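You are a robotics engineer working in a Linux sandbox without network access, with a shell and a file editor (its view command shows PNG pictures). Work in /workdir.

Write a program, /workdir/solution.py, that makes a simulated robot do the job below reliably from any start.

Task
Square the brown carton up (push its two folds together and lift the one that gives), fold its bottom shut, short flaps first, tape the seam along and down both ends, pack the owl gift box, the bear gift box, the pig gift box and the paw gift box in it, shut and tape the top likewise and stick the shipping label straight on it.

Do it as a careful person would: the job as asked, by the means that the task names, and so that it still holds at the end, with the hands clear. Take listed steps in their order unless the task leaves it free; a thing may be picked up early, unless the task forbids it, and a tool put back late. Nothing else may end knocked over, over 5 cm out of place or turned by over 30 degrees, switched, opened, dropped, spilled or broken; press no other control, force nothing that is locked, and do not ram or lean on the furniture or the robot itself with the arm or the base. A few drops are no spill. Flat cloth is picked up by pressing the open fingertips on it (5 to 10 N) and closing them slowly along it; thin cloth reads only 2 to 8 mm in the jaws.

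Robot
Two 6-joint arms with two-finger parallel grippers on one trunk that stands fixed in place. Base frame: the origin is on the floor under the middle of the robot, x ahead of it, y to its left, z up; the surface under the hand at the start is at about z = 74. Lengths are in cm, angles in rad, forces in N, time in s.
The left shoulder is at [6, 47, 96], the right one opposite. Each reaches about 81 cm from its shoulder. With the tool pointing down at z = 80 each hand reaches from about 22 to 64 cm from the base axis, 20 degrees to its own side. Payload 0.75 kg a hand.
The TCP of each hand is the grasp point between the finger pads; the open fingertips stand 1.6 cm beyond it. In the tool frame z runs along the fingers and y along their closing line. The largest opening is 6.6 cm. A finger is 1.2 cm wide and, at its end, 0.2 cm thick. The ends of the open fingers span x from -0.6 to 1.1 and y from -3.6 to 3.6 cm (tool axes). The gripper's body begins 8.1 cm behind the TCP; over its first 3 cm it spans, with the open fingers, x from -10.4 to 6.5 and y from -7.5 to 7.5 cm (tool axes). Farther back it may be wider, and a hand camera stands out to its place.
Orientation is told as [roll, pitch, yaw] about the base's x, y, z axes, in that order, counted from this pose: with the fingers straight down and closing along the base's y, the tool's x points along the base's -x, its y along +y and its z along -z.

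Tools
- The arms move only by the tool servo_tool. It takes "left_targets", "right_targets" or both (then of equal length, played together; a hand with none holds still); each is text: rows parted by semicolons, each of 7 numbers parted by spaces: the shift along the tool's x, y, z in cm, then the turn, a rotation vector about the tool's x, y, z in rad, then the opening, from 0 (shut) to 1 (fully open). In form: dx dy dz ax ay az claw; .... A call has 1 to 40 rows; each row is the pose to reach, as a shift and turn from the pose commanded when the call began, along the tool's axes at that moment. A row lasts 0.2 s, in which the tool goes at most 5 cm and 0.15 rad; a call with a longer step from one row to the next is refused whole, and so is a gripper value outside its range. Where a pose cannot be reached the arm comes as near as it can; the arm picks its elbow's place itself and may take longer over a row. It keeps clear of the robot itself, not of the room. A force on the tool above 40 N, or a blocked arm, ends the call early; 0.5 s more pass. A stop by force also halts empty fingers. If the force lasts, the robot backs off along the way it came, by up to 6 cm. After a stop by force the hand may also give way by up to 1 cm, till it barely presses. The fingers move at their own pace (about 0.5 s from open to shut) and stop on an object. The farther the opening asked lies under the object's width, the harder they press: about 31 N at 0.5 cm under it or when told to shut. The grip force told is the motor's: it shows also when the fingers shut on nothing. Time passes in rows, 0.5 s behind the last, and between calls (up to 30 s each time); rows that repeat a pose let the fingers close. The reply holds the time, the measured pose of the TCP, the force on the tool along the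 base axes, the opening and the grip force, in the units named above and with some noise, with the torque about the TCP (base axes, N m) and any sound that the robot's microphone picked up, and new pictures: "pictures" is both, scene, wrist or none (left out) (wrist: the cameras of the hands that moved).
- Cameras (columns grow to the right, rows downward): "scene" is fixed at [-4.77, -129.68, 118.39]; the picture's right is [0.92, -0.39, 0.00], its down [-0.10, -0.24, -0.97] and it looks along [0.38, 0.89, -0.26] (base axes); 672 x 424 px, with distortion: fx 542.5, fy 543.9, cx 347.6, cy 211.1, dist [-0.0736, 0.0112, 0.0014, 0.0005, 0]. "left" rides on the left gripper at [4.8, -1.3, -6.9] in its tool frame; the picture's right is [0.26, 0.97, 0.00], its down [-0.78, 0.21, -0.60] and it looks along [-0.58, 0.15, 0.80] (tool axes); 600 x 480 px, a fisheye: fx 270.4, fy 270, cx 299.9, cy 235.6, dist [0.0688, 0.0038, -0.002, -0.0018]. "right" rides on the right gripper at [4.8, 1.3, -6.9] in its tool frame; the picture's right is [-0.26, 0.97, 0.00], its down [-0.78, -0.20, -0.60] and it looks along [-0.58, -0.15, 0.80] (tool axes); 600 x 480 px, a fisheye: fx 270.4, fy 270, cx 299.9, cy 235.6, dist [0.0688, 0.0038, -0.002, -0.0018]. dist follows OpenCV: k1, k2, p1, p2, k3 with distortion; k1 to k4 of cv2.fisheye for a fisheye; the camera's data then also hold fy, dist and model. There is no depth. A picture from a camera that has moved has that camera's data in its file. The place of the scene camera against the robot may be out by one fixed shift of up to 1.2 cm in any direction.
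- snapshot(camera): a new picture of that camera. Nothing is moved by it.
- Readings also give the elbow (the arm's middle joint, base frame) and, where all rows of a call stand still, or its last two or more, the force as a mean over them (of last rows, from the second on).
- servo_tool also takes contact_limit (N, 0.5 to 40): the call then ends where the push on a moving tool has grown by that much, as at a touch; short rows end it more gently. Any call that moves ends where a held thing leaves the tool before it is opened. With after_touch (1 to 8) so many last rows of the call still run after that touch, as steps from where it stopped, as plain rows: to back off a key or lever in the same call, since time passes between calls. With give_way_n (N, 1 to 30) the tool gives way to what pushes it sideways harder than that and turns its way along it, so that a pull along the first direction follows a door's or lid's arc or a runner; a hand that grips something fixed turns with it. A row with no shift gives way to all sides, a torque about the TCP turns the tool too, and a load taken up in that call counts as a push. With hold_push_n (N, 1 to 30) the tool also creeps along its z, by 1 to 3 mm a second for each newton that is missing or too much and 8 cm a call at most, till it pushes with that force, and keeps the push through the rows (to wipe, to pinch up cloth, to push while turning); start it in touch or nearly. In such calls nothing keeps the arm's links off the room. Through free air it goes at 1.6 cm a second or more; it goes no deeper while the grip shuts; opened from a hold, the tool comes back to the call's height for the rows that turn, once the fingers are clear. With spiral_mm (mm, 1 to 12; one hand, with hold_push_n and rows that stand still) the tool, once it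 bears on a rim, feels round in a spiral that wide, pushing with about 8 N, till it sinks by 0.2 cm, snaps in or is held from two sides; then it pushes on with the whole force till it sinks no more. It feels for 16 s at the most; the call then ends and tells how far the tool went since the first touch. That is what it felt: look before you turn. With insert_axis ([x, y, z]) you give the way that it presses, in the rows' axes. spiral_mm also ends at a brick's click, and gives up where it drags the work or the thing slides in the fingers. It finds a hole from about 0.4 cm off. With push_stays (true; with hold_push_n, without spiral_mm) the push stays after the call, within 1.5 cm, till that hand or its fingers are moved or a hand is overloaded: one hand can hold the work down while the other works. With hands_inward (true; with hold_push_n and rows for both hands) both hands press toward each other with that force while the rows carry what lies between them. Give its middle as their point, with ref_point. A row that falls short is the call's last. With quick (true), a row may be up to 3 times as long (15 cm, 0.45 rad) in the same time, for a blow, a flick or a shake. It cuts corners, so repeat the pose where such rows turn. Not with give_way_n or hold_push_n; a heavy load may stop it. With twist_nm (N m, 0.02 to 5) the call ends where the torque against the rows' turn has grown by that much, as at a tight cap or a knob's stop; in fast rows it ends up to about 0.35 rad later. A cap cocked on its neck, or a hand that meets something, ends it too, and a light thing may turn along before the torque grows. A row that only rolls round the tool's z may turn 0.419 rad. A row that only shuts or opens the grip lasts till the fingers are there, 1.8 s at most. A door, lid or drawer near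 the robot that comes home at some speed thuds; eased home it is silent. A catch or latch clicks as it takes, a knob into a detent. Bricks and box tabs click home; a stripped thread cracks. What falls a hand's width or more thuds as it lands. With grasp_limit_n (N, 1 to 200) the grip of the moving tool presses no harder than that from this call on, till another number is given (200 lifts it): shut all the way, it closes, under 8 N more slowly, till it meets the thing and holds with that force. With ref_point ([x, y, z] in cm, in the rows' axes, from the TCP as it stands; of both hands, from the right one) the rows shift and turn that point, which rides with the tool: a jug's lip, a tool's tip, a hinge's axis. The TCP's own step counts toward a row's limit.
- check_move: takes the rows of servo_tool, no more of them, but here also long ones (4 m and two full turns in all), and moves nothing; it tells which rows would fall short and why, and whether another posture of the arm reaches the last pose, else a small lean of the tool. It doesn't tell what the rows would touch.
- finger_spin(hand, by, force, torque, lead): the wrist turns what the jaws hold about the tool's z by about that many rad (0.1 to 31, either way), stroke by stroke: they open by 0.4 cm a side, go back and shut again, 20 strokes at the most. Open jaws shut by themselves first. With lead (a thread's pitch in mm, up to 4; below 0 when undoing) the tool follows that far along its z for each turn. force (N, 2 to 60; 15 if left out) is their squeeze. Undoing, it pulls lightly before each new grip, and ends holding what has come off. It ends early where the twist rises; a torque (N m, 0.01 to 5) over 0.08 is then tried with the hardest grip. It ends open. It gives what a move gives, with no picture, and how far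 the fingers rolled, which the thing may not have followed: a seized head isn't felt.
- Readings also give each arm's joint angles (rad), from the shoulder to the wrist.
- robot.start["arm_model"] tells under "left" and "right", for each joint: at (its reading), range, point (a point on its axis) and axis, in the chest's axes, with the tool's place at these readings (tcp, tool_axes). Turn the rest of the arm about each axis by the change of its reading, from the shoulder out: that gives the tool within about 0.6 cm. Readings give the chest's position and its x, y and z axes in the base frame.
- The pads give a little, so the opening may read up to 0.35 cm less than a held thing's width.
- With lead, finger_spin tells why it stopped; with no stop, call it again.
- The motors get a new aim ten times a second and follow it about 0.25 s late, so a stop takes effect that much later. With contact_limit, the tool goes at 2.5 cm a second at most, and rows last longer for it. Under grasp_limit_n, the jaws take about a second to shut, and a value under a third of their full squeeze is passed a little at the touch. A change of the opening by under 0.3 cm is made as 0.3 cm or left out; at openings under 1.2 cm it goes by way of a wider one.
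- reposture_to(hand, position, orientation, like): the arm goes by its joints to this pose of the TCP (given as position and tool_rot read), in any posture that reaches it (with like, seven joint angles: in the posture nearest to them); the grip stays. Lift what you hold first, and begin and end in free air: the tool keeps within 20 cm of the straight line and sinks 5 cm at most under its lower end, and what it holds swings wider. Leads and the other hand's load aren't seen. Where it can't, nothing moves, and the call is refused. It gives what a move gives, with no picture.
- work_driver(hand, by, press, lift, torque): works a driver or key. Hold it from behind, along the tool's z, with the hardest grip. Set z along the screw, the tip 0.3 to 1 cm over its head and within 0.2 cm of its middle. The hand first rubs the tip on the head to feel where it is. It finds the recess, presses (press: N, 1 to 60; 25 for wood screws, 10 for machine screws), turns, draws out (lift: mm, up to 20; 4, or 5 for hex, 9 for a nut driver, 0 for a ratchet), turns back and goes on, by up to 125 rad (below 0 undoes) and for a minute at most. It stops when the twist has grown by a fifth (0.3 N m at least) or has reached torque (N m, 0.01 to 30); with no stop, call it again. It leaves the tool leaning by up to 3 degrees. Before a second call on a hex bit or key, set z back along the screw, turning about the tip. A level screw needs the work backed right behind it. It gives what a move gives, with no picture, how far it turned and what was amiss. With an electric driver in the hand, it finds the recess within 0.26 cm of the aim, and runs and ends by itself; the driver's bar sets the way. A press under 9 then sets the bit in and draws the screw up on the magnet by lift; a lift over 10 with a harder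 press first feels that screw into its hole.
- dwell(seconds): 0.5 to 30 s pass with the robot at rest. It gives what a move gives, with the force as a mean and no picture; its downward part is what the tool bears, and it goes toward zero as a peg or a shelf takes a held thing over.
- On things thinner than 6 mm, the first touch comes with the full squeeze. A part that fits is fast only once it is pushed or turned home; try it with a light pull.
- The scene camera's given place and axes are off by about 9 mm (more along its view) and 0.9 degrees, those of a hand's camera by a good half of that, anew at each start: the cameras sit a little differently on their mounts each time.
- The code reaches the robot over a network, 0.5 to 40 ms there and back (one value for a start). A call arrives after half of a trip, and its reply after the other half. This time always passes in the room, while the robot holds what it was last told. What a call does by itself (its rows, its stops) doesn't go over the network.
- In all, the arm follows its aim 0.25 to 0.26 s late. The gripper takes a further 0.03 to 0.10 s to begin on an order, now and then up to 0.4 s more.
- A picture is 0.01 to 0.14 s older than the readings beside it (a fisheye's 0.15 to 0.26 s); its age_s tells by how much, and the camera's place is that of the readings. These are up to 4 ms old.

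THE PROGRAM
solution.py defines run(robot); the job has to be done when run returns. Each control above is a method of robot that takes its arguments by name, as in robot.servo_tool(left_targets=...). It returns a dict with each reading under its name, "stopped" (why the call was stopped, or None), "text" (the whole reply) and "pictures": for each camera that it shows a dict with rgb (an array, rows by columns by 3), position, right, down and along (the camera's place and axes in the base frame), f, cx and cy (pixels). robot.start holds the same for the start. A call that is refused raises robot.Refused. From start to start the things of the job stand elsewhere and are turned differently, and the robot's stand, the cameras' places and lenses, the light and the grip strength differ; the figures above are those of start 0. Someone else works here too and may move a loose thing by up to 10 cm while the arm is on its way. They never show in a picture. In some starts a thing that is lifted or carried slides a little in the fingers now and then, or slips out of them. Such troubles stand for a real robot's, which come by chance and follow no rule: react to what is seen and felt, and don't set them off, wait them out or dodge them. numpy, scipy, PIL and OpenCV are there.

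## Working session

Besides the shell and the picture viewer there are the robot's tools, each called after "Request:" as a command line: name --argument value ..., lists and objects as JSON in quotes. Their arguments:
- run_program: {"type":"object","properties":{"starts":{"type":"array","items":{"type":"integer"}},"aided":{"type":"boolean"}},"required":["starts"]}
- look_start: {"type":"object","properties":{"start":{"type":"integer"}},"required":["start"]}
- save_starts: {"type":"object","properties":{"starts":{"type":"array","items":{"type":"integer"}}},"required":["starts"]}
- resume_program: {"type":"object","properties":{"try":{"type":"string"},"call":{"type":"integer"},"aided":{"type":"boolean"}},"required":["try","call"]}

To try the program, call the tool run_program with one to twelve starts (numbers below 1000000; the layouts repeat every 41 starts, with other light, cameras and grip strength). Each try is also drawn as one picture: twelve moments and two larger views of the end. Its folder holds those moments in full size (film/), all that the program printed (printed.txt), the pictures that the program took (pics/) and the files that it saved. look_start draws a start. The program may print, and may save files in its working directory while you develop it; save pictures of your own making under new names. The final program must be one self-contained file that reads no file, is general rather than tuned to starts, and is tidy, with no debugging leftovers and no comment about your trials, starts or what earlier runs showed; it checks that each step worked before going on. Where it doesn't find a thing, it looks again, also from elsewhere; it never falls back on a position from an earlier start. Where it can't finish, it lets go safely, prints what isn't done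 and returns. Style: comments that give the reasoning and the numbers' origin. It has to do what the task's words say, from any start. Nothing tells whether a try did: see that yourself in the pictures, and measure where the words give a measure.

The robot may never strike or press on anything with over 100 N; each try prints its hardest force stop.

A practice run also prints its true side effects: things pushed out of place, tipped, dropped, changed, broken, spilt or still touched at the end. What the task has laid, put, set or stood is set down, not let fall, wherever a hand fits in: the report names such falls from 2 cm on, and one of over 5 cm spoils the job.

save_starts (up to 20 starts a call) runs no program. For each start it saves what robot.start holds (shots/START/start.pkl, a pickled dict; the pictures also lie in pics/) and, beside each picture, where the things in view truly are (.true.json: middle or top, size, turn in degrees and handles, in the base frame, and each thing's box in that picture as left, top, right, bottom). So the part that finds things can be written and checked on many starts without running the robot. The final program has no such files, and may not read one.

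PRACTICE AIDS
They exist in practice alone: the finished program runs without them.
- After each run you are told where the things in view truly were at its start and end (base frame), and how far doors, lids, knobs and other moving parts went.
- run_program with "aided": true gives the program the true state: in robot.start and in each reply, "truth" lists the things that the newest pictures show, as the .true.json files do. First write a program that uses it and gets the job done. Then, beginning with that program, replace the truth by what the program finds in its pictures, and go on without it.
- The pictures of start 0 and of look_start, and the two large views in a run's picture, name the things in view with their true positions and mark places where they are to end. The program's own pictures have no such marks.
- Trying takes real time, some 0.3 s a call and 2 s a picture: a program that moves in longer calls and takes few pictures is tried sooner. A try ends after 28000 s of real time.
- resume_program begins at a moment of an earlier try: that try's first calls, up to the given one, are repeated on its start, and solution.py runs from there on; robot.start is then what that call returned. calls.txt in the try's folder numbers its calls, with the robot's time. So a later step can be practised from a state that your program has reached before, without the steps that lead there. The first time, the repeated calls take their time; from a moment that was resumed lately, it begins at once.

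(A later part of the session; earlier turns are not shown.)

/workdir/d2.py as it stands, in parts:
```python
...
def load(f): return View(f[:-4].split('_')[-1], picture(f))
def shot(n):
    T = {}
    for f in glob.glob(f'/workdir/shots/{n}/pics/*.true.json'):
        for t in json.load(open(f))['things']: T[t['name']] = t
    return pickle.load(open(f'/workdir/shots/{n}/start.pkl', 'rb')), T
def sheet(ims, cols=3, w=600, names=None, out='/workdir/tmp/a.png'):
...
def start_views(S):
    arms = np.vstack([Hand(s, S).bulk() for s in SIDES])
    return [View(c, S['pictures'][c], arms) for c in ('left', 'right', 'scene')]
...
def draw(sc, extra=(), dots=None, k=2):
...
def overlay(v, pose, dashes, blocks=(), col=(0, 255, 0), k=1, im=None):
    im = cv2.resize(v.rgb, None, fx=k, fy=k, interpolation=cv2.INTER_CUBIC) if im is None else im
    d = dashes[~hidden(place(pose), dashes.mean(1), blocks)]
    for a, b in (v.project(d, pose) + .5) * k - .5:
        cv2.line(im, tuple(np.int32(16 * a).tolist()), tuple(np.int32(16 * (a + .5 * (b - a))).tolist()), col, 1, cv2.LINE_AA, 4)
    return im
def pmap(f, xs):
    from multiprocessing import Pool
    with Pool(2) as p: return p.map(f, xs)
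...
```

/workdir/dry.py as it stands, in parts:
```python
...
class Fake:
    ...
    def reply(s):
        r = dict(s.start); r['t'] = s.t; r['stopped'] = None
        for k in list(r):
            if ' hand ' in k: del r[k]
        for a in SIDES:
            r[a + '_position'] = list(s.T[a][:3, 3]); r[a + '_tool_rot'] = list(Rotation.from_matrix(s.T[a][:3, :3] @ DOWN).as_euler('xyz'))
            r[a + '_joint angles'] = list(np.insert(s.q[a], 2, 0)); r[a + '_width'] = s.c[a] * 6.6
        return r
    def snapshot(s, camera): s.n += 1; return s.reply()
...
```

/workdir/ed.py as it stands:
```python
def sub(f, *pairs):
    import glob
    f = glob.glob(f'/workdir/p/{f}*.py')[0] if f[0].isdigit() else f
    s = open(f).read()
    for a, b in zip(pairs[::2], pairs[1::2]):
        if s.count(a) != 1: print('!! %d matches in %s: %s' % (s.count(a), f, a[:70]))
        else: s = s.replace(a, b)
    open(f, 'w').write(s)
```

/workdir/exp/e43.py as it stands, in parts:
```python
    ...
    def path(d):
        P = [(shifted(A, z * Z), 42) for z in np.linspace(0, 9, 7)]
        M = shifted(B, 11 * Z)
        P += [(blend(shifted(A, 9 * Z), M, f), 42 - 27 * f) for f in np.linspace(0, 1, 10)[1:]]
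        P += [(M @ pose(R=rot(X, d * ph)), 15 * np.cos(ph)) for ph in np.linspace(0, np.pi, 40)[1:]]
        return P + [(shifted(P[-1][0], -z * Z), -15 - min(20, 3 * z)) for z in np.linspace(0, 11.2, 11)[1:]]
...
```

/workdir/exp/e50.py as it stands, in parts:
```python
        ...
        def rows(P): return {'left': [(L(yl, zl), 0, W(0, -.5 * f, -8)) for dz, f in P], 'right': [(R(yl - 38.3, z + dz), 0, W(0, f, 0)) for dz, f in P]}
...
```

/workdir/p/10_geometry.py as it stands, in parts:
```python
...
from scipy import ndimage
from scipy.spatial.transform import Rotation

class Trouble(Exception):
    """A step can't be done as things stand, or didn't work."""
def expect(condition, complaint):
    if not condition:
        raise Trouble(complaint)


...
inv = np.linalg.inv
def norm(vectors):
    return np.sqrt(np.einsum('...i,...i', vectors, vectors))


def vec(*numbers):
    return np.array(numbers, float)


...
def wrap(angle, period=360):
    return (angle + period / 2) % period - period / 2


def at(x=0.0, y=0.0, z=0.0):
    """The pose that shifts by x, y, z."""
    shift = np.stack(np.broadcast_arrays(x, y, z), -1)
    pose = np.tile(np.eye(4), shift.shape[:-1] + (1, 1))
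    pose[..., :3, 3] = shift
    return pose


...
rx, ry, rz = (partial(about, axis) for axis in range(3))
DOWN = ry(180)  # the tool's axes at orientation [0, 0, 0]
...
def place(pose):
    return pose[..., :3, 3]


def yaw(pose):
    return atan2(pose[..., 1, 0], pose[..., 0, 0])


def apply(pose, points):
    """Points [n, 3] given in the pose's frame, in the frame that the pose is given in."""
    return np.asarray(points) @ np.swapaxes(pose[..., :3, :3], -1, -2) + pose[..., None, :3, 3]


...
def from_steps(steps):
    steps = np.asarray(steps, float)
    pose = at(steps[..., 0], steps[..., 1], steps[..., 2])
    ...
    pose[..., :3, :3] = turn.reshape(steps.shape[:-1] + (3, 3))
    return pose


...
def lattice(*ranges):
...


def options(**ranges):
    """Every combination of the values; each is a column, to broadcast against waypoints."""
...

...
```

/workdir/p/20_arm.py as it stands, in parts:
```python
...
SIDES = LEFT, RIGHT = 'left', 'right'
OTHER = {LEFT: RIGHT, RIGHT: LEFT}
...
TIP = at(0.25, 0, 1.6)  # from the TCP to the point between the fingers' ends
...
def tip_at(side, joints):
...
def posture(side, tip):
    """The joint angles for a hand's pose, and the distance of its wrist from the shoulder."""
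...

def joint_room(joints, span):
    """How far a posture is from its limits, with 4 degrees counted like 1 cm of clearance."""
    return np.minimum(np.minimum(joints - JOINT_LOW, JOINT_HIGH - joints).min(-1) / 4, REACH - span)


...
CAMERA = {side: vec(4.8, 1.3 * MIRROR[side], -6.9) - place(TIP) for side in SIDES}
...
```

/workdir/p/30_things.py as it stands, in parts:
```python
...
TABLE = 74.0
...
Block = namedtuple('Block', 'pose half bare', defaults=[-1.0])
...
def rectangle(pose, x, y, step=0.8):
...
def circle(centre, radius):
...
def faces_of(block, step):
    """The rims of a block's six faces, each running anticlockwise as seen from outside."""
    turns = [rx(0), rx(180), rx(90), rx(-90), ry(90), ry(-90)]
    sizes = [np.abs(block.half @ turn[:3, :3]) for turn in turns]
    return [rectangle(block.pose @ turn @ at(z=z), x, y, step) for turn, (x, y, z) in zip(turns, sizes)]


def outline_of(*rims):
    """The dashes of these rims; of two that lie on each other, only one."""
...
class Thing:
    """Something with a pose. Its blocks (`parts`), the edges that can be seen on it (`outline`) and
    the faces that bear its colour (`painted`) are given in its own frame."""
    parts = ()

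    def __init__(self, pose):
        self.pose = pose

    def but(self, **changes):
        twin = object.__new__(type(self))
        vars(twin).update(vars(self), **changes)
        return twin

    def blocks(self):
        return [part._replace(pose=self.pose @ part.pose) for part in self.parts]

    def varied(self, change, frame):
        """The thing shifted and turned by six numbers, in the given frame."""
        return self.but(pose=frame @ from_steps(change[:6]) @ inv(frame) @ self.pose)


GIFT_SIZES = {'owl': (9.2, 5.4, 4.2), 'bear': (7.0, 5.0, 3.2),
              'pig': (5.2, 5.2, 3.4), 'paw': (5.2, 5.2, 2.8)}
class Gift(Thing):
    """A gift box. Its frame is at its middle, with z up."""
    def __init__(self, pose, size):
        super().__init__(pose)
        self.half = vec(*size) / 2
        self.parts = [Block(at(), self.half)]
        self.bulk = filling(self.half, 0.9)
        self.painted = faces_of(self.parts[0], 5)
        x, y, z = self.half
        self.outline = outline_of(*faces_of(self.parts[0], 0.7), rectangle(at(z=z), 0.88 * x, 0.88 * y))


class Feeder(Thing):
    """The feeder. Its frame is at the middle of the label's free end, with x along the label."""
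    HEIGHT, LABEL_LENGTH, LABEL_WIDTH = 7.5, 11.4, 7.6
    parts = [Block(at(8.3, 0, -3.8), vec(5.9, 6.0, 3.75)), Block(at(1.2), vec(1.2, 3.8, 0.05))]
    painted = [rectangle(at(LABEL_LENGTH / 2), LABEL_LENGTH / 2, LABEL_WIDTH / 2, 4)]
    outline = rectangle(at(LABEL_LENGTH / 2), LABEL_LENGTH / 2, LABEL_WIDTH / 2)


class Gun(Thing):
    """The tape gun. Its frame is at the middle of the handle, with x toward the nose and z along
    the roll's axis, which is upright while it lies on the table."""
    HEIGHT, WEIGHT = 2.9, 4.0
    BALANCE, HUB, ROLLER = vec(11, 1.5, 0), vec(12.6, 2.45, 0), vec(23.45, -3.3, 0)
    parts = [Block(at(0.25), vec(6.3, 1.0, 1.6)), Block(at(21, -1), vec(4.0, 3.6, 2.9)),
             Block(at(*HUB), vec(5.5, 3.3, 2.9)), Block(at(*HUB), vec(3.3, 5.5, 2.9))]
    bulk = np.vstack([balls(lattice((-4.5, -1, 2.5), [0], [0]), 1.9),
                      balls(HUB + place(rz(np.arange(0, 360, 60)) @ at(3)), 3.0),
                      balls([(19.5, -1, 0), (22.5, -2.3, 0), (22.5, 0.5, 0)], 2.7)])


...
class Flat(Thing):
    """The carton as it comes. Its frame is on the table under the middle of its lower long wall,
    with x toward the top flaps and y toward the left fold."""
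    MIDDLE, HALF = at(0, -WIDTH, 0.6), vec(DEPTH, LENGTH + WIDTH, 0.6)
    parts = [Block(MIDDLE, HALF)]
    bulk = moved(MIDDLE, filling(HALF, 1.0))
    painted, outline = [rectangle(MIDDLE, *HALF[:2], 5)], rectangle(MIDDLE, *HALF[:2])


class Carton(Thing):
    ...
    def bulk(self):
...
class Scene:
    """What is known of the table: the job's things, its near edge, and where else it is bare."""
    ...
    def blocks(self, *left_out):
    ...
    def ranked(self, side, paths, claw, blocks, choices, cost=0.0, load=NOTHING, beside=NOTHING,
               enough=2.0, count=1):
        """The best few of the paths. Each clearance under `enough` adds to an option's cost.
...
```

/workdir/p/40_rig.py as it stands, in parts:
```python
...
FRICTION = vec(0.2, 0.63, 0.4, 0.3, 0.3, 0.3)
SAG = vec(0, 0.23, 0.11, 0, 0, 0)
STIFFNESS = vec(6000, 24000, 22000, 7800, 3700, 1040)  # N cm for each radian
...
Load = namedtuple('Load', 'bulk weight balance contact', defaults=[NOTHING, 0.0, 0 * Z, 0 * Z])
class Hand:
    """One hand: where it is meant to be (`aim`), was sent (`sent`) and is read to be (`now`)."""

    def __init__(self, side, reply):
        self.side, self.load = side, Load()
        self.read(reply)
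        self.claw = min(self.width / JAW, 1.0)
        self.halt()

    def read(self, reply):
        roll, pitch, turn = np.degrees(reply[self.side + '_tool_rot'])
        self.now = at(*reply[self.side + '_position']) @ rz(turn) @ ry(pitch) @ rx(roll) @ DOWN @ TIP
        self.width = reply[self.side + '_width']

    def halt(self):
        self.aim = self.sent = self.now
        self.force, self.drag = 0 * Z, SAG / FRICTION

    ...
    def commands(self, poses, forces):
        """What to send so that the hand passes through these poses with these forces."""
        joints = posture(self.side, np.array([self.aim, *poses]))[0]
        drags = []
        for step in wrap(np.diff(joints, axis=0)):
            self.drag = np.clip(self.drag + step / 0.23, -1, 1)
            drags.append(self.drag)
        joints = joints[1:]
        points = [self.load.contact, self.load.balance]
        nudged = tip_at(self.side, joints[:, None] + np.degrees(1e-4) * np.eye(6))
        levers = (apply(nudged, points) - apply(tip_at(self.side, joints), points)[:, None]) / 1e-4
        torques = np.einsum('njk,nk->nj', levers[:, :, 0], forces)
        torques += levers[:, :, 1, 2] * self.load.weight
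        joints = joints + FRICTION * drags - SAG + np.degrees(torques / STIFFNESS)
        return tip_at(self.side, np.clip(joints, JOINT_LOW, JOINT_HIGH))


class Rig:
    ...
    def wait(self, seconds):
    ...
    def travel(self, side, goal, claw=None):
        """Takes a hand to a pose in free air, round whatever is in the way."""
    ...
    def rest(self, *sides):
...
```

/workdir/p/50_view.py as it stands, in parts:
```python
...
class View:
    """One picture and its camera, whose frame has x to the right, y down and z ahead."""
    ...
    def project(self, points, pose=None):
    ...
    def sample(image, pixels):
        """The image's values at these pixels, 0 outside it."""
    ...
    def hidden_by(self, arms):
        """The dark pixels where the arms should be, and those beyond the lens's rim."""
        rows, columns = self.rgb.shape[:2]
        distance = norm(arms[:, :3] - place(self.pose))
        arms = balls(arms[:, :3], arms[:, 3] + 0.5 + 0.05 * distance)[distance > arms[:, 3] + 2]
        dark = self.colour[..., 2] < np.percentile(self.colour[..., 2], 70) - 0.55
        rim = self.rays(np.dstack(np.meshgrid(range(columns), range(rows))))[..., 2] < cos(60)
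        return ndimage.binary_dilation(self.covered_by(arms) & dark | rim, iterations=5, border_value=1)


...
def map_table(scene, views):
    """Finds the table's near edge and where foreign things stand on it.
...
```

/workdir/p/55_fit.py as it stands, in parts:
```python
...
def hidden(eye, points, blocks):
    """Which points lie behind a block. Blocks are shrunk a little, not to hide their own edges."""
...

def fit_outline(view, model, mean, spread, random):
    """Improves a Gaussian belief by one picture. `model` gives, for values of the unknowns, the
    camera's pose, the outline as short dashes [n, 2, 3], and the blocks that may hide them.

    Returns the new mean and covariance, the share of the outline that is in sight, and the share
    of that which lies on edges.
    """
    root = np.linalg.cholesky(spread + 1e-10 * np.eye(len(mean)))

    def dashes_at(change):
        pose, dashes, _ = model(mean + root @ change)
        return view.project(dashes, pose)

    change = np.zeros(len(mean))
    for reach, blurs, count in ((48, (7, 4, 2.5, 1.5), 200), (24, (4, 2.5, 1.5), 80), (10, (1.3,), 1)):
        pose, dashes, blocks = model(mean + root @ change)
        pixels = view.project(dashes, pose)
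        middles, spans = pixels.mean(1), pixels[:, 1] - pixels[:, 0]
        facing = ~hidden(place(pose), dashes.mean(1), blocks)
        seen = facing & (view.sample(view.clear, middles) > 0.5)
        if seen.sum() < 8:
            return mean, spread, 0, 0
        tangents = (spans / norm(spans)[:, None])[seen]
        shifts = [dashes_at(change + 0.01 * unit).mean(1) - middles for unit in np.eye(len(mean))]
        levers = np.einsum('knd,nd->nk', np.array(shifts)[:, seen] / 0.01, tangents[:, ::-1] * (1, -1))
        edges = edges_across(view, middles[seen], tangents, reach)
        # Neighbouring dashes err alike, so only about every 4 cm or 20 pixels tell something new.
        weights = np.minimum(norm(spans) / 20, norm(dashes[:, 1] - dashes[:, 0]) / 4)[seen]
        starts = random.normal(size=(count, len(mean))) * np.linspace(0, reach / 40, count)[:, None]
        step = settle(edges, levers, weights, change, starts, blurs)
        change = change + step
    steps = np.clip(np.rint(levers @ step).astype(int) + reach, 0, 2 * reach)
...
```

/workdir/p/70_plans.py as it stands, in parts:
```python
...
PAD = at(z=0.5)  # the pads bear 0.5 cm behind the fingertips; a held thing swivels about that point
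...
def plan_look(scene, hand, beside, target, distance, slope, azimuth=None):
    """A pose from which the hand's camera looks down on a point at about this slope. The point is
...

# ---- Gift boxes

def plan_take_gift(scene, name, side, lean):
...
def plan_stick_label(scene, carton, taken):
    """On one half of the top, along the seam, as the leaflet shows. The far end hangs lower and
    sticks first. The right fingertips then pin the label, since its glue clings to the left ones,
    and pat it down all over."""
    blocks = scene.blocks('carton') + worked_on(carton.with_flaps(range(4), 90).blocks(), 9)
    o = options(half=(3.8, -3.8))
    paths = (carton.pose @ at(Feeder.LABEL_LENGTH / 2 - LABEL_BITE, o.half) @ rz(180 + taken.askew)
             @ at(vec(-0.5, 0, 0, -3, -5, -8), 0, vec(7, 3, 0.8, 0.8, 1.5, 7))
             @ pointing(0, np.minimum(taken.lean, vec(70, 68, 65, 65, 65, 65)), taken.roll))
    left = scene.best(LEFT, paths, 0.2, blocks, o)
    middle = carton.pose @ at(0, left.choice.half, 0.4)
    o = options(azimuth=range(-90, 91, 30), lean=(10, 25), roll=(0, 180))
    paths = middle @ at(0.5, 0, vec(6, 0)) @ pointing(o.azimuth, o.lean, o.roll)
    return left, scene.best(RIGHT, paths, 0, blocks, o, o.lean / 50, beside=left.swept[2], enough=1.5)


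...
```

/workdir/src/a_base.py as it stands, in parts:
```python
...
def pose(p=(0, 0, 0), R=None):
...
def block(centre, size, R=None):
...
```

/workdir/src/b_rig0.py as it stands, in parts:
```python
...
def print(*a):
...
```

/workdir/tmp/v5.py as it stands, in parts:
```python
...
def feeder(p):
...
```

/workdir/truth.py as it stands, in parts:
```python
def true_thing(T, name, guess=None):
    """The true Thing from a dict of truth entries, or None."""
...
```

View /workdir/tmp/a.png

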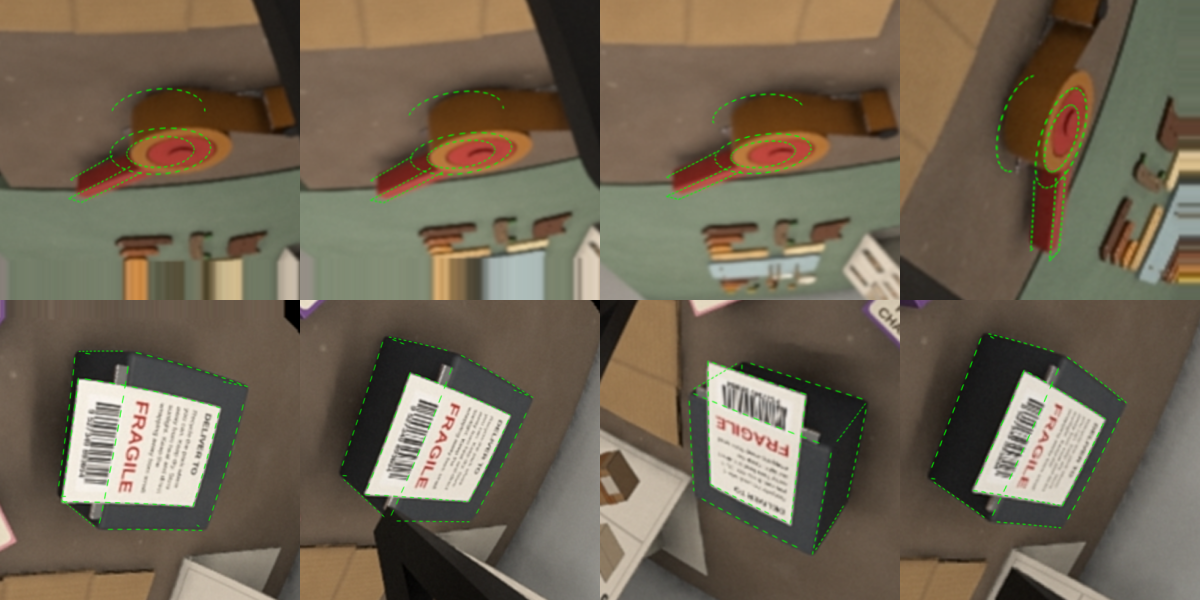

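```bash
cd /workdir && cat > tmp/v6.py <<'E'
exec(open('/workdir/d2.py').read())
from scipy.linalg import block_diag
def one(n):
    S,T=shot(n); V=start_views(S); th={k:true_thing(T,k) for k in (*GIFT_SIZES,'feeder','flat')}
    D=np.concatenate([apply(t.pose,t.outline) for t in th.values()]); B=[b for t in th.values() for b in t.blocks()]; rows=[]; G=true_thing(T,'gun')
    for v in V:
        F=Hand(v.camera,S).now if v.camera in SIDES else v.pose
        model=lambda p:(F@from_steps(p)@inv(F)@v.pose,D,B[:-1])
        sd=vec(.8,.8,.8,3,3,3) if v.camera in SIDES else vec(.7,.7,1,.8,.8,.8)
        v.pose=model(fit_outline(v,model,np.zeros(6),np.diag(sd**2),np.random.default_rng(0))[0])[0]
        def col(P,bl=B):
            px=v.project(P); ok=(v.sample(v.clear,px)>.9)&~hidden(place(v.pose),P,bl); return v.sample(v.colour,px)[ok]
        c=col(lattice(range(32,60),range(-62,30),[74]),[]); ref=np.percentile(c,50,0); ref[1]=np.percentile(c[:,1],62)
        def add(k,P,q=50):
            c=col(P)
            if len(c)>.3*len(P) or len(c)>12: rows.append((k,v.camera=='scene',n,np.percentile(c,q,0)-ref))
        for k in GIFT_SIZES:
            g=th[k]; add(k+' side',apply(g.pose,np.vstack([rectangle(at(z=z*g.half[2]),*g.half[:2])[:,0] for z in(-.5,.5)]))); add(k+' rim',apply(g.pose,rectangle(at(z=g.half[2]),*.94*g.half[:2])[:,0]))
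        add('label',apply(th['feeder'].pose,rectangle(at(5.7),5,3.1)[:,0]))
        for y in (-24,-8,8):
            add('flat',apply(th['flat'].pose,lattice(range(-10,11,2),(y-1,y+1),[1.2])))
        for y in (-30,14): add('table',apply(th['flat'].pose,lattice(range(-8,11,1),(y-1,y+1),[0])))
        if G: add('handle',apply(G.pose,lattice(range(-5,6),[0],[1.5]))); add('hub',apply(G.pose,circle(Gun.HUB+2.9*Z,2.3)[:,0])); add('roll',apply(G.pose,circle(Gun.HUB+2.9*Z,4.7)[:,0]))
    return rows,(V[1],G) if G else None
R=pmap(one,range(40)); rows=sum([r[0] for r in R],[])
for k in dict.fromkeys(r[0] for r in rows):
    for sc in (0,1):
        a=np.array([r[3] for r in rows if r[0]==k and r[1]==sc])
        if len(a) and not(sc and 'rim' in k): print(k if not sc else '   S',*np.percentile(a,(3,50,97),0).T)
def gun(p):
    h=Block(at(p[0]),p[1:4]); hub=vec(p[4],p[5],0)
    return np.concatenate([apply(h.pose@at(z=z*p[3]),rectangle(at(),6,1)*(p[1]/6,p[2],1)) for z in (1,-1)]+[circle(hub+p[7]*Z,p[6]),circle(hub+p[9]*Z,p[8]),circle(hub+p[10]*Z,p[8])]),[h,*[Block(at(*hub)@rz(a),vec(5.2,2.2,2.5)) for a in (0,45,90,135)]]
m=vec(.25,6.3,1,1.6,12.6,2.45,3.6,2.8,5.5,2.5,-2.5); C=np.eye(len(m))*.3**2; ims=[]; W=[r[1] for r in R if r[1]]
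for v,G in W*2:
    def model(p): D,B=gun(p[6:]); return v.pose@from_steps(p[:6]),apply(G.pose,D),[b._replace(pose=G.pose@b.pose) for b in B]
    mm,CC,seen,met=fit_outline(v,model,np.r_[np.zeros(6),m],block_diag(np.diag(vec(.3,.3,.3,.5,.5,.5)**2),C+.001*np.eye(len(m))),np.random.default_rng(0)); m,C=mm[6:],CC[6:,6:]
    ims.append(cv2.getRectSubPix(overlay(v,*model(mm),k=2),(400,400),tuple(map(float,2*v.project(apply(G.pose,[(8,0,0)]))[0]))))
print(len(W),m); sheet(ims[-4:],4,300)
E
export OMP_NUM_THREADS=1 OPENBLAS_NUM_THREADS=1; python3 tmp/v6.py
```

```text
owl side [-0.75 -0.47 -0.28] [0.04 0.07 0.1 ] [-0.84 -0.45  0.03]
   S [-0.85 -0.61 -0.29] [0.05 0.08 0.1 ] [-0.78 -0.59 -0.28]
owl rim [-0.58 -0.42 -0.31] [0.08 0.09 0.12] [0.   0.13 0.31]
bear side [-0.07  0.05  0.12] [-0.92 -0.4  -0.17] [-0.65 -0.13  0.22]
   S [-0.02  0.08  0.13] [-1.22 -0.75 -0.12] [-0.78 -0.46 -0.06]
bear rim [-0.13 -0.04  0.04] [-0.48 -0.24 -0.08] [0.16 0.34 0.46]
pig side [0.01 0.16 0.22] [0.1  0.12 0.18] [-0.38 -0.14  0.26]
   S [0.11 0.19 0.24] [0.09 0.14 0.16] [-0.33 -0.2  -0.01]
pig rim [-0.06  0.    0.1 ] [0.09 0.12 0.16] [0.25 0.43 0.53]
paw side [-0.04  0.06  0.16] [0.22 0.3  0.51] [-0.67 -0.33  0.05]
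   S [-0.04  0.11  0.18] [0.16 0.37 0.57] [-0.82 -0.55 -0.19]
paw rim [-0.07  0.    0.07] [0.2  0.29 0.37] [0.   0.18 0.32]
label [-0.19 -0.11 -0.06] [0.04 0.11 0.16] [0.43 0.63 0.79]
   S [-0.19 -0.15 -0.11] [0.08 0.12 0.16] [0.56 0.71 0.84]
flat [0.   0.05 0.08] [-0.2  -0.18 -0.15] [0.01 0.1  0.18]
   S [-0.    0.04  0.08] [-0.19 -0.18 -0.13] [0.04 0.17 0.25]
table [-0.08 -0.04  0.01] [-0.03  0.01  0.05] [-0.22 -0.08  0.02]
   S [-0.06 -0.03  0.24] [-0.05 -0.    0.02] [-0.27 -0.07  0.04]
handle [0.18 0.18 0.18] [0.16 0.16 0.16] [-0.22 -0.22 -0.22]
   S [0.81 0.81 0.81] [0.03 0.03 0.03] [-0.5 -0.5 -0.5]
roll [0.09 0.09 0.09] [0.14 0.14 0.14] [-0.24 -0.24 -0.24]
   S [0.22 0.22 0.22] [-0.44 -0.44 -0.44] [-0.1 -0.1 -0.1]
   S [0.77 0.77 0.77] [0.02 0.02 0.02] [-0.24 -0.24 -0.24]
1 [ 0.29  6.09  1.02  1.39 12.8   2.49  3.59  2.69  5.26  2.32 -2.36]
```

View /workdir/tmp/a.png

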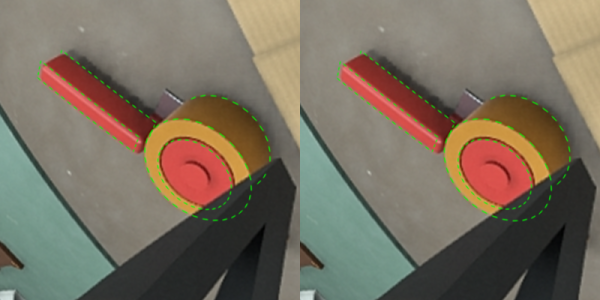

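```bash
cd /workdir && cat > p/60_eyes.py <<'E'
# ---- Finding things

# The bounds of each thing's colour less the table's, measured under many lights.
PAINTS = {'carton': ((-0.1, -0.9, -1.5), (0.45, -0.09, 1)), 'gun': ((0.42, -0.2, -2), (9, 0.3, 1)),
          'feeder': ((-0.26, 0.0, 0.3), (0.02, 0.22, 9)),
          'owl': ((-9, 0.0, -2), (-0.27, 0.22, 1)), 'bear': ((-0.2, -9, -1), (0.16, -0.29, 1)),
          'pig': ((0.05, 0.07, -0.6), (0.36, 0.2, 1)), 'paw': ((-0.08, 0.22, -1.2), (0.3, 9, 1))}

# How far off a thing may be: shifts and turns, and for a carton also its skew and its four flaps.
ON_TABLE = vec(1.2, 1.2, 0.03, 0.1, 0.1, 6)
STANDING = vec(1.2, 1.2, 0.15, 0.7, 0.7, 5, 3, 12, 12, 12, 12)
LYING = vec(1.5, 2.5, 0.3, 0.2, 0.2, 6, 8, 3, 3, 3, 3)
IN_HAND = vec(0.4, 0.15, 0.4, 1.5, 7, 1.5)
# How far off the robot may be: a camera on its mount, each joint's zero and the arm's foot; and
# what the joints' play adds to that in any one picture.
MOUNT = {'scene': vec(0.7, 0.7, 1.1, 0.7, 0.7, 0.7), **dict.fromkeys(SIDES, vec(0.3, 0.3, 0.4, 0.4, 0.4, 0.4))}
FAULTS = vec(1.2, 1.2, 1.2, 3, 2, 2, 0.6, 0.6, 0.6)
PLAY = vec(0.15, 0.15, 0.15, 0.3, 0.3, 0.3)


def shown(view, mask, thing, poses, scale=1.0):
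    """For each pose, the share of the thing's painted parts that lies on the mask. What can't be
    seen counts a third."""
    points = np.vstack([apply(part.pose, part.half * lattice(
        *(np.linspace(-0.8, 0.8, int(1.2 + np.sqrt(1.5 * h))) for h in part.half))) for part in thing.painted])
    points = points.mean(0) + scale * (points - points.mean(0))
    return view.sample(np.where(view.clear, mask - 1 / 3, 0), view.project(apply(poses, points))).mean(-1) + 1 / 3


def likely_poses(view, mask, thing, xs, ys, turns):
    """The few places where the thing's shape best matches a patch of its colour: the patch fills
    the shape, but not the shape enlarged."""
    middle = place(thing.pose @ at(*np.mean([place(part.pose) for part in thing.painted], 0)))
    spots = lattice(xs, ys, [middle[2]])
    spots = spots[view.sample(ndimage.maximum_filter(mask, 15), view.project(spots)) > 0.5]
    poses = (at(*spots.T)[:, None] @ rz(turns) @ at(*-middle) @ thing.pose).reshape(-1, 4, 4)
    scores = np.concatenate([2 * shown(view, mask, thing, some) - shown(view, mask, thing, some, 1.5)
                             for some in np.array_split(poses, len(poses) // 9000 + 1)])
    for _ in range(8):
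        if scores.max(initial=0) > 0.5:
            best = poses[scores.argmax()]
            scores[(norm(place(poses) - place(best)) < 5) & (np.abs(wrap(yaw(poses) - yaw(best))) < 19)] = 0
            yield best


class Eyes:
    def __init__(self, rig):
        self.rig, self.scene = rig, rig.scene
        self.mounts = dict.fromkeys(MOUNT, np.zeros(6))
        self.views = [self.view(camera, rig.robot.start) for camera in (LEFT, RIGHT, 'scene')]
        # Each camera's colour cast is told by the table, which fills most of the arms' reach.
        self.casts = {}
        for view in self.views:
            pixels = view.project(lattice(range(32, 60), range(-62, 30), [TABLE]))
            colours = view.sample(view.colour, pixels)[view.sample(view.clear, pixels) > 0.9]
            self.casts[view.camera] = np.median(colours[colours[:, 1] > np.percentile(colours[:, 1], 30)], 0)

    def view(self, camera, reply=None):
        picture = (reply or self.rig.robot.snapshot(camera=camera))['pictures'][camera]
        view = View(camera, picture, np.vstack([hand.bulk() for hand in self.rig.hands.values()]))
        view.given, view.reading = view.pose, camera in SIDES and self.rig.hands[camera].reading
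        view.pose = self.true_camera(view, {})
        return view

    def true_camera(self, view, changes):
        """Where a picture was taken from, by the calibration with these changes."""
        camera = view.camera
        pose = view.given @ from_steps(self.mounts[camera] + changes.get((camera, 'mount'), 0))
        if camera not in SIDES:
            return pose
        faults = self.rig.hands[camera].faults + changes.get((camera, 'faults'), 0)
        return truly(camera, view.reading, faults) @ inv(view.reading) @ pose

    def mask(self, view, name):
        """The pixels of a thing's colour. Print and white panels are filled in."""
        low, high = PAINTS[name] + self.casts[view.camera]
        mask = cv2.medianBlur(np.uint8(((low < view.colour) & (view.colour < high)).all(-1) & view.clear), 3)
        if name != 'carton':
            for rim in cv2.findContours(mask, cv2.RETR_EXTERNAL, cv2.CHAIN_APPROX_SIMPLE)[0]:
                cv2.fillConvexPoly(mask, cv2.convexHull(rim), 1)
        return cv2.GaussianBlur(np.float32(mask), (0, 0), 2)

    def fit(self, views, things, doubts, frame=None):
        """Fits things to pictures. `doubts` names the unknowns and gives their spreads.

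        Each picture's evidence is kept apart, so that it can be taken anew once the others have
        narrowed the search. Returns the things, all changes, and how well the pictures agree.
        """
        ends = np.cumsum([len(doubt) for doubt in doubts.values()])
        others = self.scene.blocks(*things)

        def unpacked(values):
            changes = dict(zip(doubts, np.split(values, ends)))
            return {name: thing.varied(changes[name], at(*place(thing.pose)) if frame is None else frame)
                    for name, thing in things.items()}, changes

        def model(view, values):
            varied, changes = unpacked(values[6:])
            return self.true_camera(view, changes) @ from_steps(values[:6]), varied.values()

        evidence = {None: (np.diag(np.concatenate(list(doubts.values())) ** -2.0), np.zeros(ends[-1]))}
        sight, match = {}, {}
        for view in views + views * (len(views) > 1):
            evidence.pop(view, None)
            weight, pull = map(sum, zip(*evidence.values()))
            play = PLAY if view.camera in SIDES else PLAY * (1, 1, 1, 0.2, 0.2, 0.2)
            mean, spread, sight[view], match[view] = fit_outline(
                view, partial(model, view), others, np.r_[0 * play, np.linalg.solve(weight, pull)],
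                block_diag(np.diag(play ** 2), inv(weight)), self.rig.random)
            if match[view] > 0.35:
                sure = inv(spread[6:, 6:])
                evidence[view] = sure - weight, sure @ mean[6:] - pull
        weight, pull = map(sum, zip(*evidence.values()))
        agreement = sum(sight[view] * match[view] for view in views) / max(sum(sight.values()), 0.5)
        return (*unpacked(np.linalg.solve(weight, pull)), agreement)

    def tried(self, views, name, thing, doubt, frame=None):
        """How good a guess turns out, by its edges and its colour, and the thing as fitted."""
        things, _, agreement = self.fit(views, {name: thing}, {name: doubt}, frame)
        thing = things[name]
        colour = max(shown(view, self.mask(view, name), thing, thing.pose) for view in views)
        return agreement / thing.CLEAR * min(0.7 + 0.5 * colour, 1), thing

    def searched(self, view, name, thing, doubt, *grid):
        tries = [self.tried([view], name, thing.but(pose=pose), doubt)
                 for pose in likely_poses(view, self.mask(view, name), thing, *grid)]
        return max(tries, key=lambda found: found[0], default=(0, thing))

    def glance(self, name, *cameras, doubt=None):
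        """Finds a thing anew from where the cameras are, also if someone has moved it."""
        thing = self.scene.things[name]
        if doubt is None:
            doubt = STANDING if isinstance(thing, Carton) else ON_TABLE
        self.rig.wait(0.5)  # pictures are up to 0.3 s old
        views = [self.view(camera) for camera in cameras]
        merit, found = self.tried(views, name, thing, doubt)
        if merit < 0.9:
            x, y, _ = place(thing.pose) + np.arange(-16, 17)[:, None] * np.ones(3)
            guess = self.searched(views[0], name, thing, doubt, x, y, np.arange(-40, 41, 10))[1]
            merit, found = max((merit, found), self.tried(views, name, guess, doubt), key=lambda f: f[0])
        if merit > 0.7:
            self.scene.things[name] = found
        return merit > 0.7

    def aim(self, side, target, distance, slope, azimuth=None):
        plan = plan_look(self.scene, self.rig.hands[side], self.rig.hands[OTHER[side]].bulk(),
                         target, distance, slope, azimuth)
        if plan.room > 0.5:
            self.rig.travel(side, plan.path[0], 1.0)
        return plan.choice.azimuth

    def find(self, name, side, distance=26, slope=65, doubt=None):
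        """Goes to look at a thing; where it isn't found, from farther off and from elsewhere."""
        target = np.mean([place(block.pose) for block in self.scene.things[name].blocks()], 0)
        azimuth = None
        for farther, turn in ((0, 50), (8, -100), (12, 50), (16, 0)):
            azimuth = self.aim(side, target, distance + farther, slope, azimuth) + turn
            if self.glance(name, side, 'scene', doubt=doubt):
                return self.scene.things[name]
        raise Trouble(f'the {name} is not found')

    def grip_on(self, side, name, thing, grip, *cameras):
        """The hand's pose in the frame of what it holds, as seen."""
        self.rig.wait(0.5)
        tip, views = self.rig.hands[side].now, [self.view(camera) for camera in cameras]
        merit, held = self.tried(views, name, thing.but(pose=tip @ inv(grip)), IN_HAND, tip @ inv(PAD))
        return inv(held.pose) @ tip if merit > 0.6 else grip

    def survey(self):
        """Finds the things, and calibrates the robot by seeing them from many postures."""
        things, shapes = self.scene.things, {
            'carton': Flat(at(z=TABLE)), 'gun': Gun(at(z=TABLE + Gun.HEIGHT)),
            'feeder': Feeder(at(z=TABLE + Feeder.HEIGHT)),
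            **{name: Gift(at(z=TABLE + size[2] / 2), size) for name, size in GIFT_SIZES.items()}}
        fresh = self.views[:2]
        for x, y in lattice((40, 52, 32), (-52, 20, -22, 0)):
            for name in shapes.keys() - things.keys():
                shape = shapes[name]
                grid = range(20, 72), range(-85, 45), np.arange(0, shape.PERIOD, 10) - shape.PERIOD / 2
                merit, thing = max((self.searched(view, name, shape, ON_TABLE, *grid) for view in fresh),
                                   key=lambda found: found[0])
                if merit > 0.8:
                    things[name] = thing
            if len(things) == len(shapes):
                break
            side = RIGHT if y < 0 else LEFT
            self.rig.rest(OTHER[side])
            self.aim(side, (x, y, TABLE), 40, 80)
            fresh = [self.still_view(side)]
        expect(len(things) == len(shapes), f'not found: {", ".join(shapes.keys() - things.keys())}')
        map_table(self.scene, self.views)
        for side in SIDES:
            self.rig.rest(OTHER[side])
            for pose in plan_tour(self.scene, side, self.rig.hands[OTHER[side]].bulk(), self.rig.random):
                self.rig.travel(side, pose, 1.0)
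                self.still_view(side)
        self.calibrate()
        map_table(self.scene, self.views)

    def still_view(self, side):
        self.rig.wait(0.5)
        self.views.append(self.view(side))
        return self.views[-1]

    def calibrate(self):
        doubts = {**dict.fromkeys(self.scene.things, ON_TABLE * (2, 2, 1, 1, 1, 1)),
                  **{(camera, 'mount'): doubt for camera, doubt in MOUNT.items()},
                  **{(side, 'faults'): FAULTS for side in SIDES}}
        things, changes, agreement = self.fit(self.views, self.scene.things, doubts)
        expect(agreement > 0.55, 'the pictures of the table do not agree')
        self.scene.things.update(things)
        for view in self.views:
            view.pose = self.true_camera(view, changes)
        for camera in MOUNT:
            self.mounts[camera] = self.mounts[camera] + changes[camera, 'mount']
        for side, hand in self.rig.hands.items():
            hand.correct(changes[side, 'faults'])


E
python3 - <<'E'
from ed import sub
sub('60','x, y, _ = place(thing.pose) + np.arange(-16, 17)[:, None] * np.ones(3)','x, y, _ = place(thing.pose)[:, None] + np.arange(-16, 17)')
sub('10','from scipy.spatial','from scipy.linalg import block_diag\nfrom scipy.spatial')
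sub('20','def joint_room(','''def truly(side, reading, faults):
    """Where a hand is, given the faults of its six joints' zeros and of its foot's place."""
    return at(*faults[6:]) @ tip_at(side, posture(side, reading)[0] + faults[:6])


def joint_room(''')
sub('40','''        self.side, self.load = side, Load()
''','''        self.side, self.load, self.faults = side, Load(), np.zeros(9)
''','''        self.now = at(*reply[self.side + '_position']) @ rz(turn) @ ry(pitch) @ rx(roll) @ DOWN @ TIP
''','''        self.reading = at(*reply[self.side + '_position']) @ rz(turn) @ ry(pitch) @ rx(roll) @ DOWN @ TIP
        self.now = truly(self.side, self.reading, self.faults)
''','''    def halt(self):
        self.aim = self.sent = self.now
''','''    def correct(self, faults):
        self.faults = self.faults + faults
        now = truly(self.side, self.reading, self.faults)
        self.aim, self.now = now @ inv(self.now) @ self.aim, now

    def halt(self):
        self.aim, self.sent = self.now, self.reading
''','and is read to be (`now`)','and is (`now`)',
'posture(self.side, np.array([self.aim, *poses]))[0]','posture(self.side, at(*-self.faults[6:]) @ [self.aim, *poses])[0]',
'joints = joints + FRICTION * drags - SAG + np.degrees(torques / STIFFNESS)','joints = joints - self.faults[:6] + FRICTION * drags - SAG + np.degrees(torques / STIFFNESS)')
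sub('50','''"""The dark pixels where''','''"""The dark grey pixels where''',"70) - 0.55\n","70) - 0.55\n        dark &= norm(self.colour[..., :2]) < 0.3\n")
sub('55','def fit_outline(view, model, mean, spread, random):','def fit_outline(view, model, others, mean, spread, random):',
'''    camera's pose, the outline as short dashes [n, 2, 3], and the blocks that may hide them.''','''    camera's pose and the things; `others` are further blocks that may hide these.''',
'''    def dashes_at(change):
        pose, dashes, _ = model(mean + root @ change)
        return view.project(dashes, pose)
''','''    def drawn(change):
        pose, things = model(mean + root @ change)
        dashes = np.concatenate([apply(thing.pose, thing.outline.reshape(-1, 3)) for thing in things])
        return view.project(dashes, pose).reshape(-1, 2, 2), dashes.reshape(-1, 2, 3), pose, things
''','''        pose, dashes, blocks = model(mean + root @ change)
        pixels = view.project(dashes, pose)
''','''        pixels, dashes, pose, things = drawn(change)
''','dashes.mean(1), blocks)','dashes.mean(1), sum((thing.blocks() for thing in things), others))','dashes_at(change + 0.01 * unit).mean(1)','drawn(change + 0.01 * unit)[0].mean(1)')
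sub('30','''"""The rims of a block's six faces, each running anticlockwise as seen from outside."""''','''"""The rims of a block's six faces."""''',
'''the faces that bear its colour (`painted`) are given in its own frame."""
    parts = ()
''','''the blocks that bear its colour (`painted`) are given in its own frame."""
    parts = ()
    painted = property(lambda self: self.parts)
    PERIOD = 180  # turned by so much, it looks the same
    CLEAR = 0.8  # about this share of its outline shows as edges in a picture
''','''        self.painted = faces_of(self.parts[0], 5)
''','','''    HEIGHT, LABEL_LENGTH, LABEL_WIDTH = 7.5, 11.4, 7.6
    parts = [Block(at(8.3, 0, -3.8), vec(5.9, 6.0, 3.75)), Block(at(1.2), vec(1.2, 3.8, 0.05))]
    painted = [rectangle(at(LABEL_LENGTH / 2), LABEL_LENGTH / 2, LABEL_WIDTH / 2, 4)]
    outline = rectangle(at(LABEL_LENGTH / 2), LABEL_LENGTH / 2, LABEL_WIDTH / 2)
''','''    HEIGHT, PERIOD = 7.5, 360
    parts = [Block(at(8.7, 0, -3.8), vec(5.4, 5.9, 3.7)), *Label.parts]
    painted, outline = Label.parts, outline_of(Label.outline, *faces_of(parts[0], 1.0))
''','''class Feeder(Thing):
    """The feeder. Its frame is at the middle of the label's free end, with x along the label."""
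''','''class Label(Thing):
    """The label. Its frame is at the middle of the end that overhangs the feeder, with x along it."""
    HALF = vec(5.7, 3.8, 0.05)
    parts, outline = [Block(at(HALF[0]), HALF)], rectangle(at(HALF[0]), *HALF[:2])


class Feeder(Thing):
    """The feeder with the label on it, in the label's frame."""
''','''    HEIGHT, WEIGHT = 2.9, 4.0
    BALANCE, HUB, ROLLER = vec(11, 1.5, 0), vec(12.6, 2.45, 0), vec(23.45, -3.3, 0)
    parts = [Block(at(0.25), vec(6.3, 1.0, 1.6)), Block(at(21, -1), vec(4.0, 3.6, 2.9)),
             Block(at(*HUB), vec(5.5, 3.3, 2.9)), Block(at(*HUB), vec(3.3, 5.5, 2.9))]
''','''    HEIGHT, WEIGHT, PERIOD, CLEAR = 2.9, 4.0, 360, 0.7
    BALANCE, HUB, ROLLER = vec(11, 1.5, 0), vec(12.7, 2.47, 0), vec(23.45, -3.3, 0)
    parts = [Block(at(0.28), vec(6.15, 1.0, 1.45)), Block(at(21, -1), vec(4.0, 3.6, 2.7)),
             Block(at(*HUB), vec(5.1, 2.7, 2.6)), Block(at(*HUB), vec(2.7, 5.1, 2.6))]
    painted = [parts[0], Block(at(*HUB + 2.7 * Z), vec(2.8, 2.8, 0))]
    outline = outline_of(*faces_of(parts[0], 1.0), circle(HUB + 2.7 * Z, 3.55),
                         circle(HUB + 2.4 * Z, 5.3), circle(HUB - 2.4 * Z, 5.3))
''','''    painted, outline = [rectangle(MIDDLE, *HALF[:2], 5)], rectangle(MIDDLE, *HALF[:2])
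''','''    outline = rectangle(MIDDLE @ rx(-1) @ at(z=0.2), *HALF[:2])  # the right fold stands a little higher
''')
sub('70','Feeder.LABEL_LENGTH / 2','Label.HALF[0]','''# ---- Gift boxes
''','''def plan_tour(scene, side, beside, random):
    """Nine poses that look at the things, in postures as unlike each other as can be."""
    marks = np.array([place(block.pose) for block in scene.blocks()])
    o = options(draw=range(1500))
    targets = 0.7 * random.choice(marks, o.draw.shape) + 0.3 * marks.mean(0)
    azimuth, slope, roll, far = random.uniform((-180, 30, -70, 20), (180, 90, 70, 34), o.draw.T.shape + (4,)).T
    paths = (at(*np.moveaxis(targets, -1, 0)) @ rz(azimuth) @ ry(slope) @ rx(roll) @ at(-far) @ ry(-70)
             @ DOWN @ at(*-CAMERA[side]))
    plans = scene.ranked(side, paths, 1, scene.blocks(), o, beside=beside, enough=5, count=90)
    poses = np.array([plan.path[0] for plan in plans if plan.room > 4])
    expect(len(poses) >= 9, f'the {side} hand has no room to look round')
    joints, chosen = posture(side, poses)[0] / (20, 15, 25, 25, 18, 80), [0]
    while len(chosen) < 9:
        chosen.append(norm(joints[:, None] - joints[chosen]).min(1).argmax())
    return poses[sorted(chosen, key=lambda k: -joints[k, 5])]


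# ---- Gift boxes
''')
E
cat >> d2.py <<'E'
def eyes_of(n):
    S, T = shot(n); rig = Rig(SimpleNamespace(start=S), Scene()); return Eyes(rig), T
def err(th, tr):
    if tr is None: return vec(0, 0, 0)
    per = 90 if isinstance(th, Gift) and th.half[0] == th.half[1] else th.PERIOD
    return vec(*(place(th.pose) - place(tr.pose))[:2], wrap(yaw(th.pose) - yaw(tr.pose), per))
SHAPES = {'carton': Flat(at(z=TABLE)), 'gun': Gun(at(z=TABLE + Gun.HEIGHT)), 'feeder': Feeder(at(z=TABLE + Feeder.HEIGHT)), **{name: Gift(at(z=TABLE + size[2] / 2), size) for name, size in GIFT_SIZES.items()}}
E
cat > tmp/v7.py <<'E'
exec(open('/workdir/d2.py').read())
def one(n):
    E,T=eyes_of(n); t=time.time(); o=[]
    for name,shape in SHAPES.items():
        grid = range(20, 72), range(-85, 45), np.arange(0, shape.PERIOD, 10) - shape.PERIOD / 2
        tr=true_thing(T,name.replace('carton','flat')); F=[E.searched(v,name,shape,ON_TABLE,*grid) for v in E.views[:2]]
        bad=lambda th: (norm(err(th,tr)[:2])>5 or abs(err(th,tr)[2])>10) if tr else th.pose[1,3]>-40
        o.append((name,max([m for m,th in F if not bad(th)],default=0),max([m for m,th in F if bad(th)],default=0),max(F,key=lambda f:f[0])[1].pose))
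    return o,time.time()-t
R=pmap(one,range(40)); print(np.mean([r[1] for r in R])); pickle.dump(R,open('tmp/found.pkl','wb'))
for k,name in enumerate(SHAPES):
    g=np.array([r[0][k][1] for r in R]); b=np.array([r[0][k][2] for r in R])
    print(name,'med %.2f'%np.median(g),'low',{int(i):round(float(g[i]),2) for i in np.where(g<.85)[0]},'false',{int(i):round(float(b[i]),2) for i in np.where(b>.6)[0]})
E
export OMP_NUM_THREADS=1 OPENBLAS_NUM_THREADS=1; python3 tmp/v7.py
```

```text
4.183062243461609
carton med 1.04 low {12: 0.52, 17: 0.74, 22: 0.76, 24: 0.82, 29: 0.71, 32: 0.67, 34: 0.0} false {2: 0.99, 18: 0.76, 23: 0.62, 24: 0.73, 27: 0.8, 29: 1.04, 32: 0.87, 34: 1.06, 37: 0.79, 38: 0.65}
gun med 0.93 low {1: 0.43, 3: 0.82, 6: 0.0, 16: 0.46, 18: 0.45, 21: 0.8, 23: 0.72, 28: 0.25, 29: 0.65, 31: 0.76, 33: 0.0, 35: 0.84, 38: 0.74, 39: 0.0} false {4: 0.62, 39: 1.17}
feeder med 1.01 low {2: 0.81, 15: 0.59, 22: 0.82, 26: 0.0} false {}
owl med 1.01 low {2: 0.0, 15: 0.83, 26: 0.0} false {}
bear med 0.94 low {0: 0.0, 1: 0.0, 7: 0.0, 9: 0.0, 11: 0.0, 12: 0.81, 15: 0.0, 24: 0.0, 25: 0.0, 26: 0.0, 28: 0.0, 29: 0.7, 36: 0.0, 37: 0.0, 39: 0.75} false {1: 0.62, 2: 0.67, 7: 0.65, 10: 0.68, 11: 0.68, 14: 0.69, 15: 0.81, 16: 0.76, 18: 0.63, 19: 0.77, 20: 0.67, 24: 0.74, 27: 0.79, 28: 0.82, 29: 0.61, 31: 0.65, 33: 0.73, 36: 0.67, 37: 0.74}
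pig med 0.93 low {0: 0.0, 12: 0.29, 15: 0.81, 16: 0.76, 17: 0.82, 20: 0.79, 27: 0.58, 28: 0.85, 30: 0.82, 34: 0.84, 38: 0.82} false {32: 0.85, 34: 0.86}
paw med 1.01 low {0: 0.79, 25: 0.82, 26: 0.0} false {12: 0.79}
```

```bash
cd /workdir && cat >> d2.py <<'E'
def show(v, *things, k=1, mask=None):
    im = cv2.resize(v.rgb if mask is None else np.uint8(v.rgb * (1 - .6 * mask[..., None]) + .6 * mask[..., None] * (255, 0, 255)), None, fx=k, fy=k, interpolation=cv2.INTER_CUBIC)
    for t, c in zip(things, [(0, 255, 0), (255, 0, 0), (0, 160, 255)] + [(255, 255, 0)] * 9):
        if t is not None: overlay(v, v.pose, apply(t.pose, t.outline), t.blocks(), c, k, im)
    return im
E
cat > tmp/v1.py <<'E'
exec(open('/workdir/d2.py').read())
R=pickle.load(open('tmp/found.pkl','rb')); ims=[]; C=((2,'carton',1),(34,'carton',1),(29,'carton',1),(39,'gun',0),(32,'pig',0),(28,'bear',0))
for n,name,c in C:
    E,T=eyes_of(n); v=E.views[c]; k=list(SHAPES).index(name)
    ims.append(show(v,SHAPES[name].but(pose=R[n][0][k][3]),true_thing(T,name.replace('carton','flat')),mask=E.mask(v,name)))
sheet(ims,3,400,C)
E
export OMP_NUM_THREADS=1 OPENBLAS_NUM_THREADS=1; python3 tmp/v1.py
```

```text
(no output)
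```

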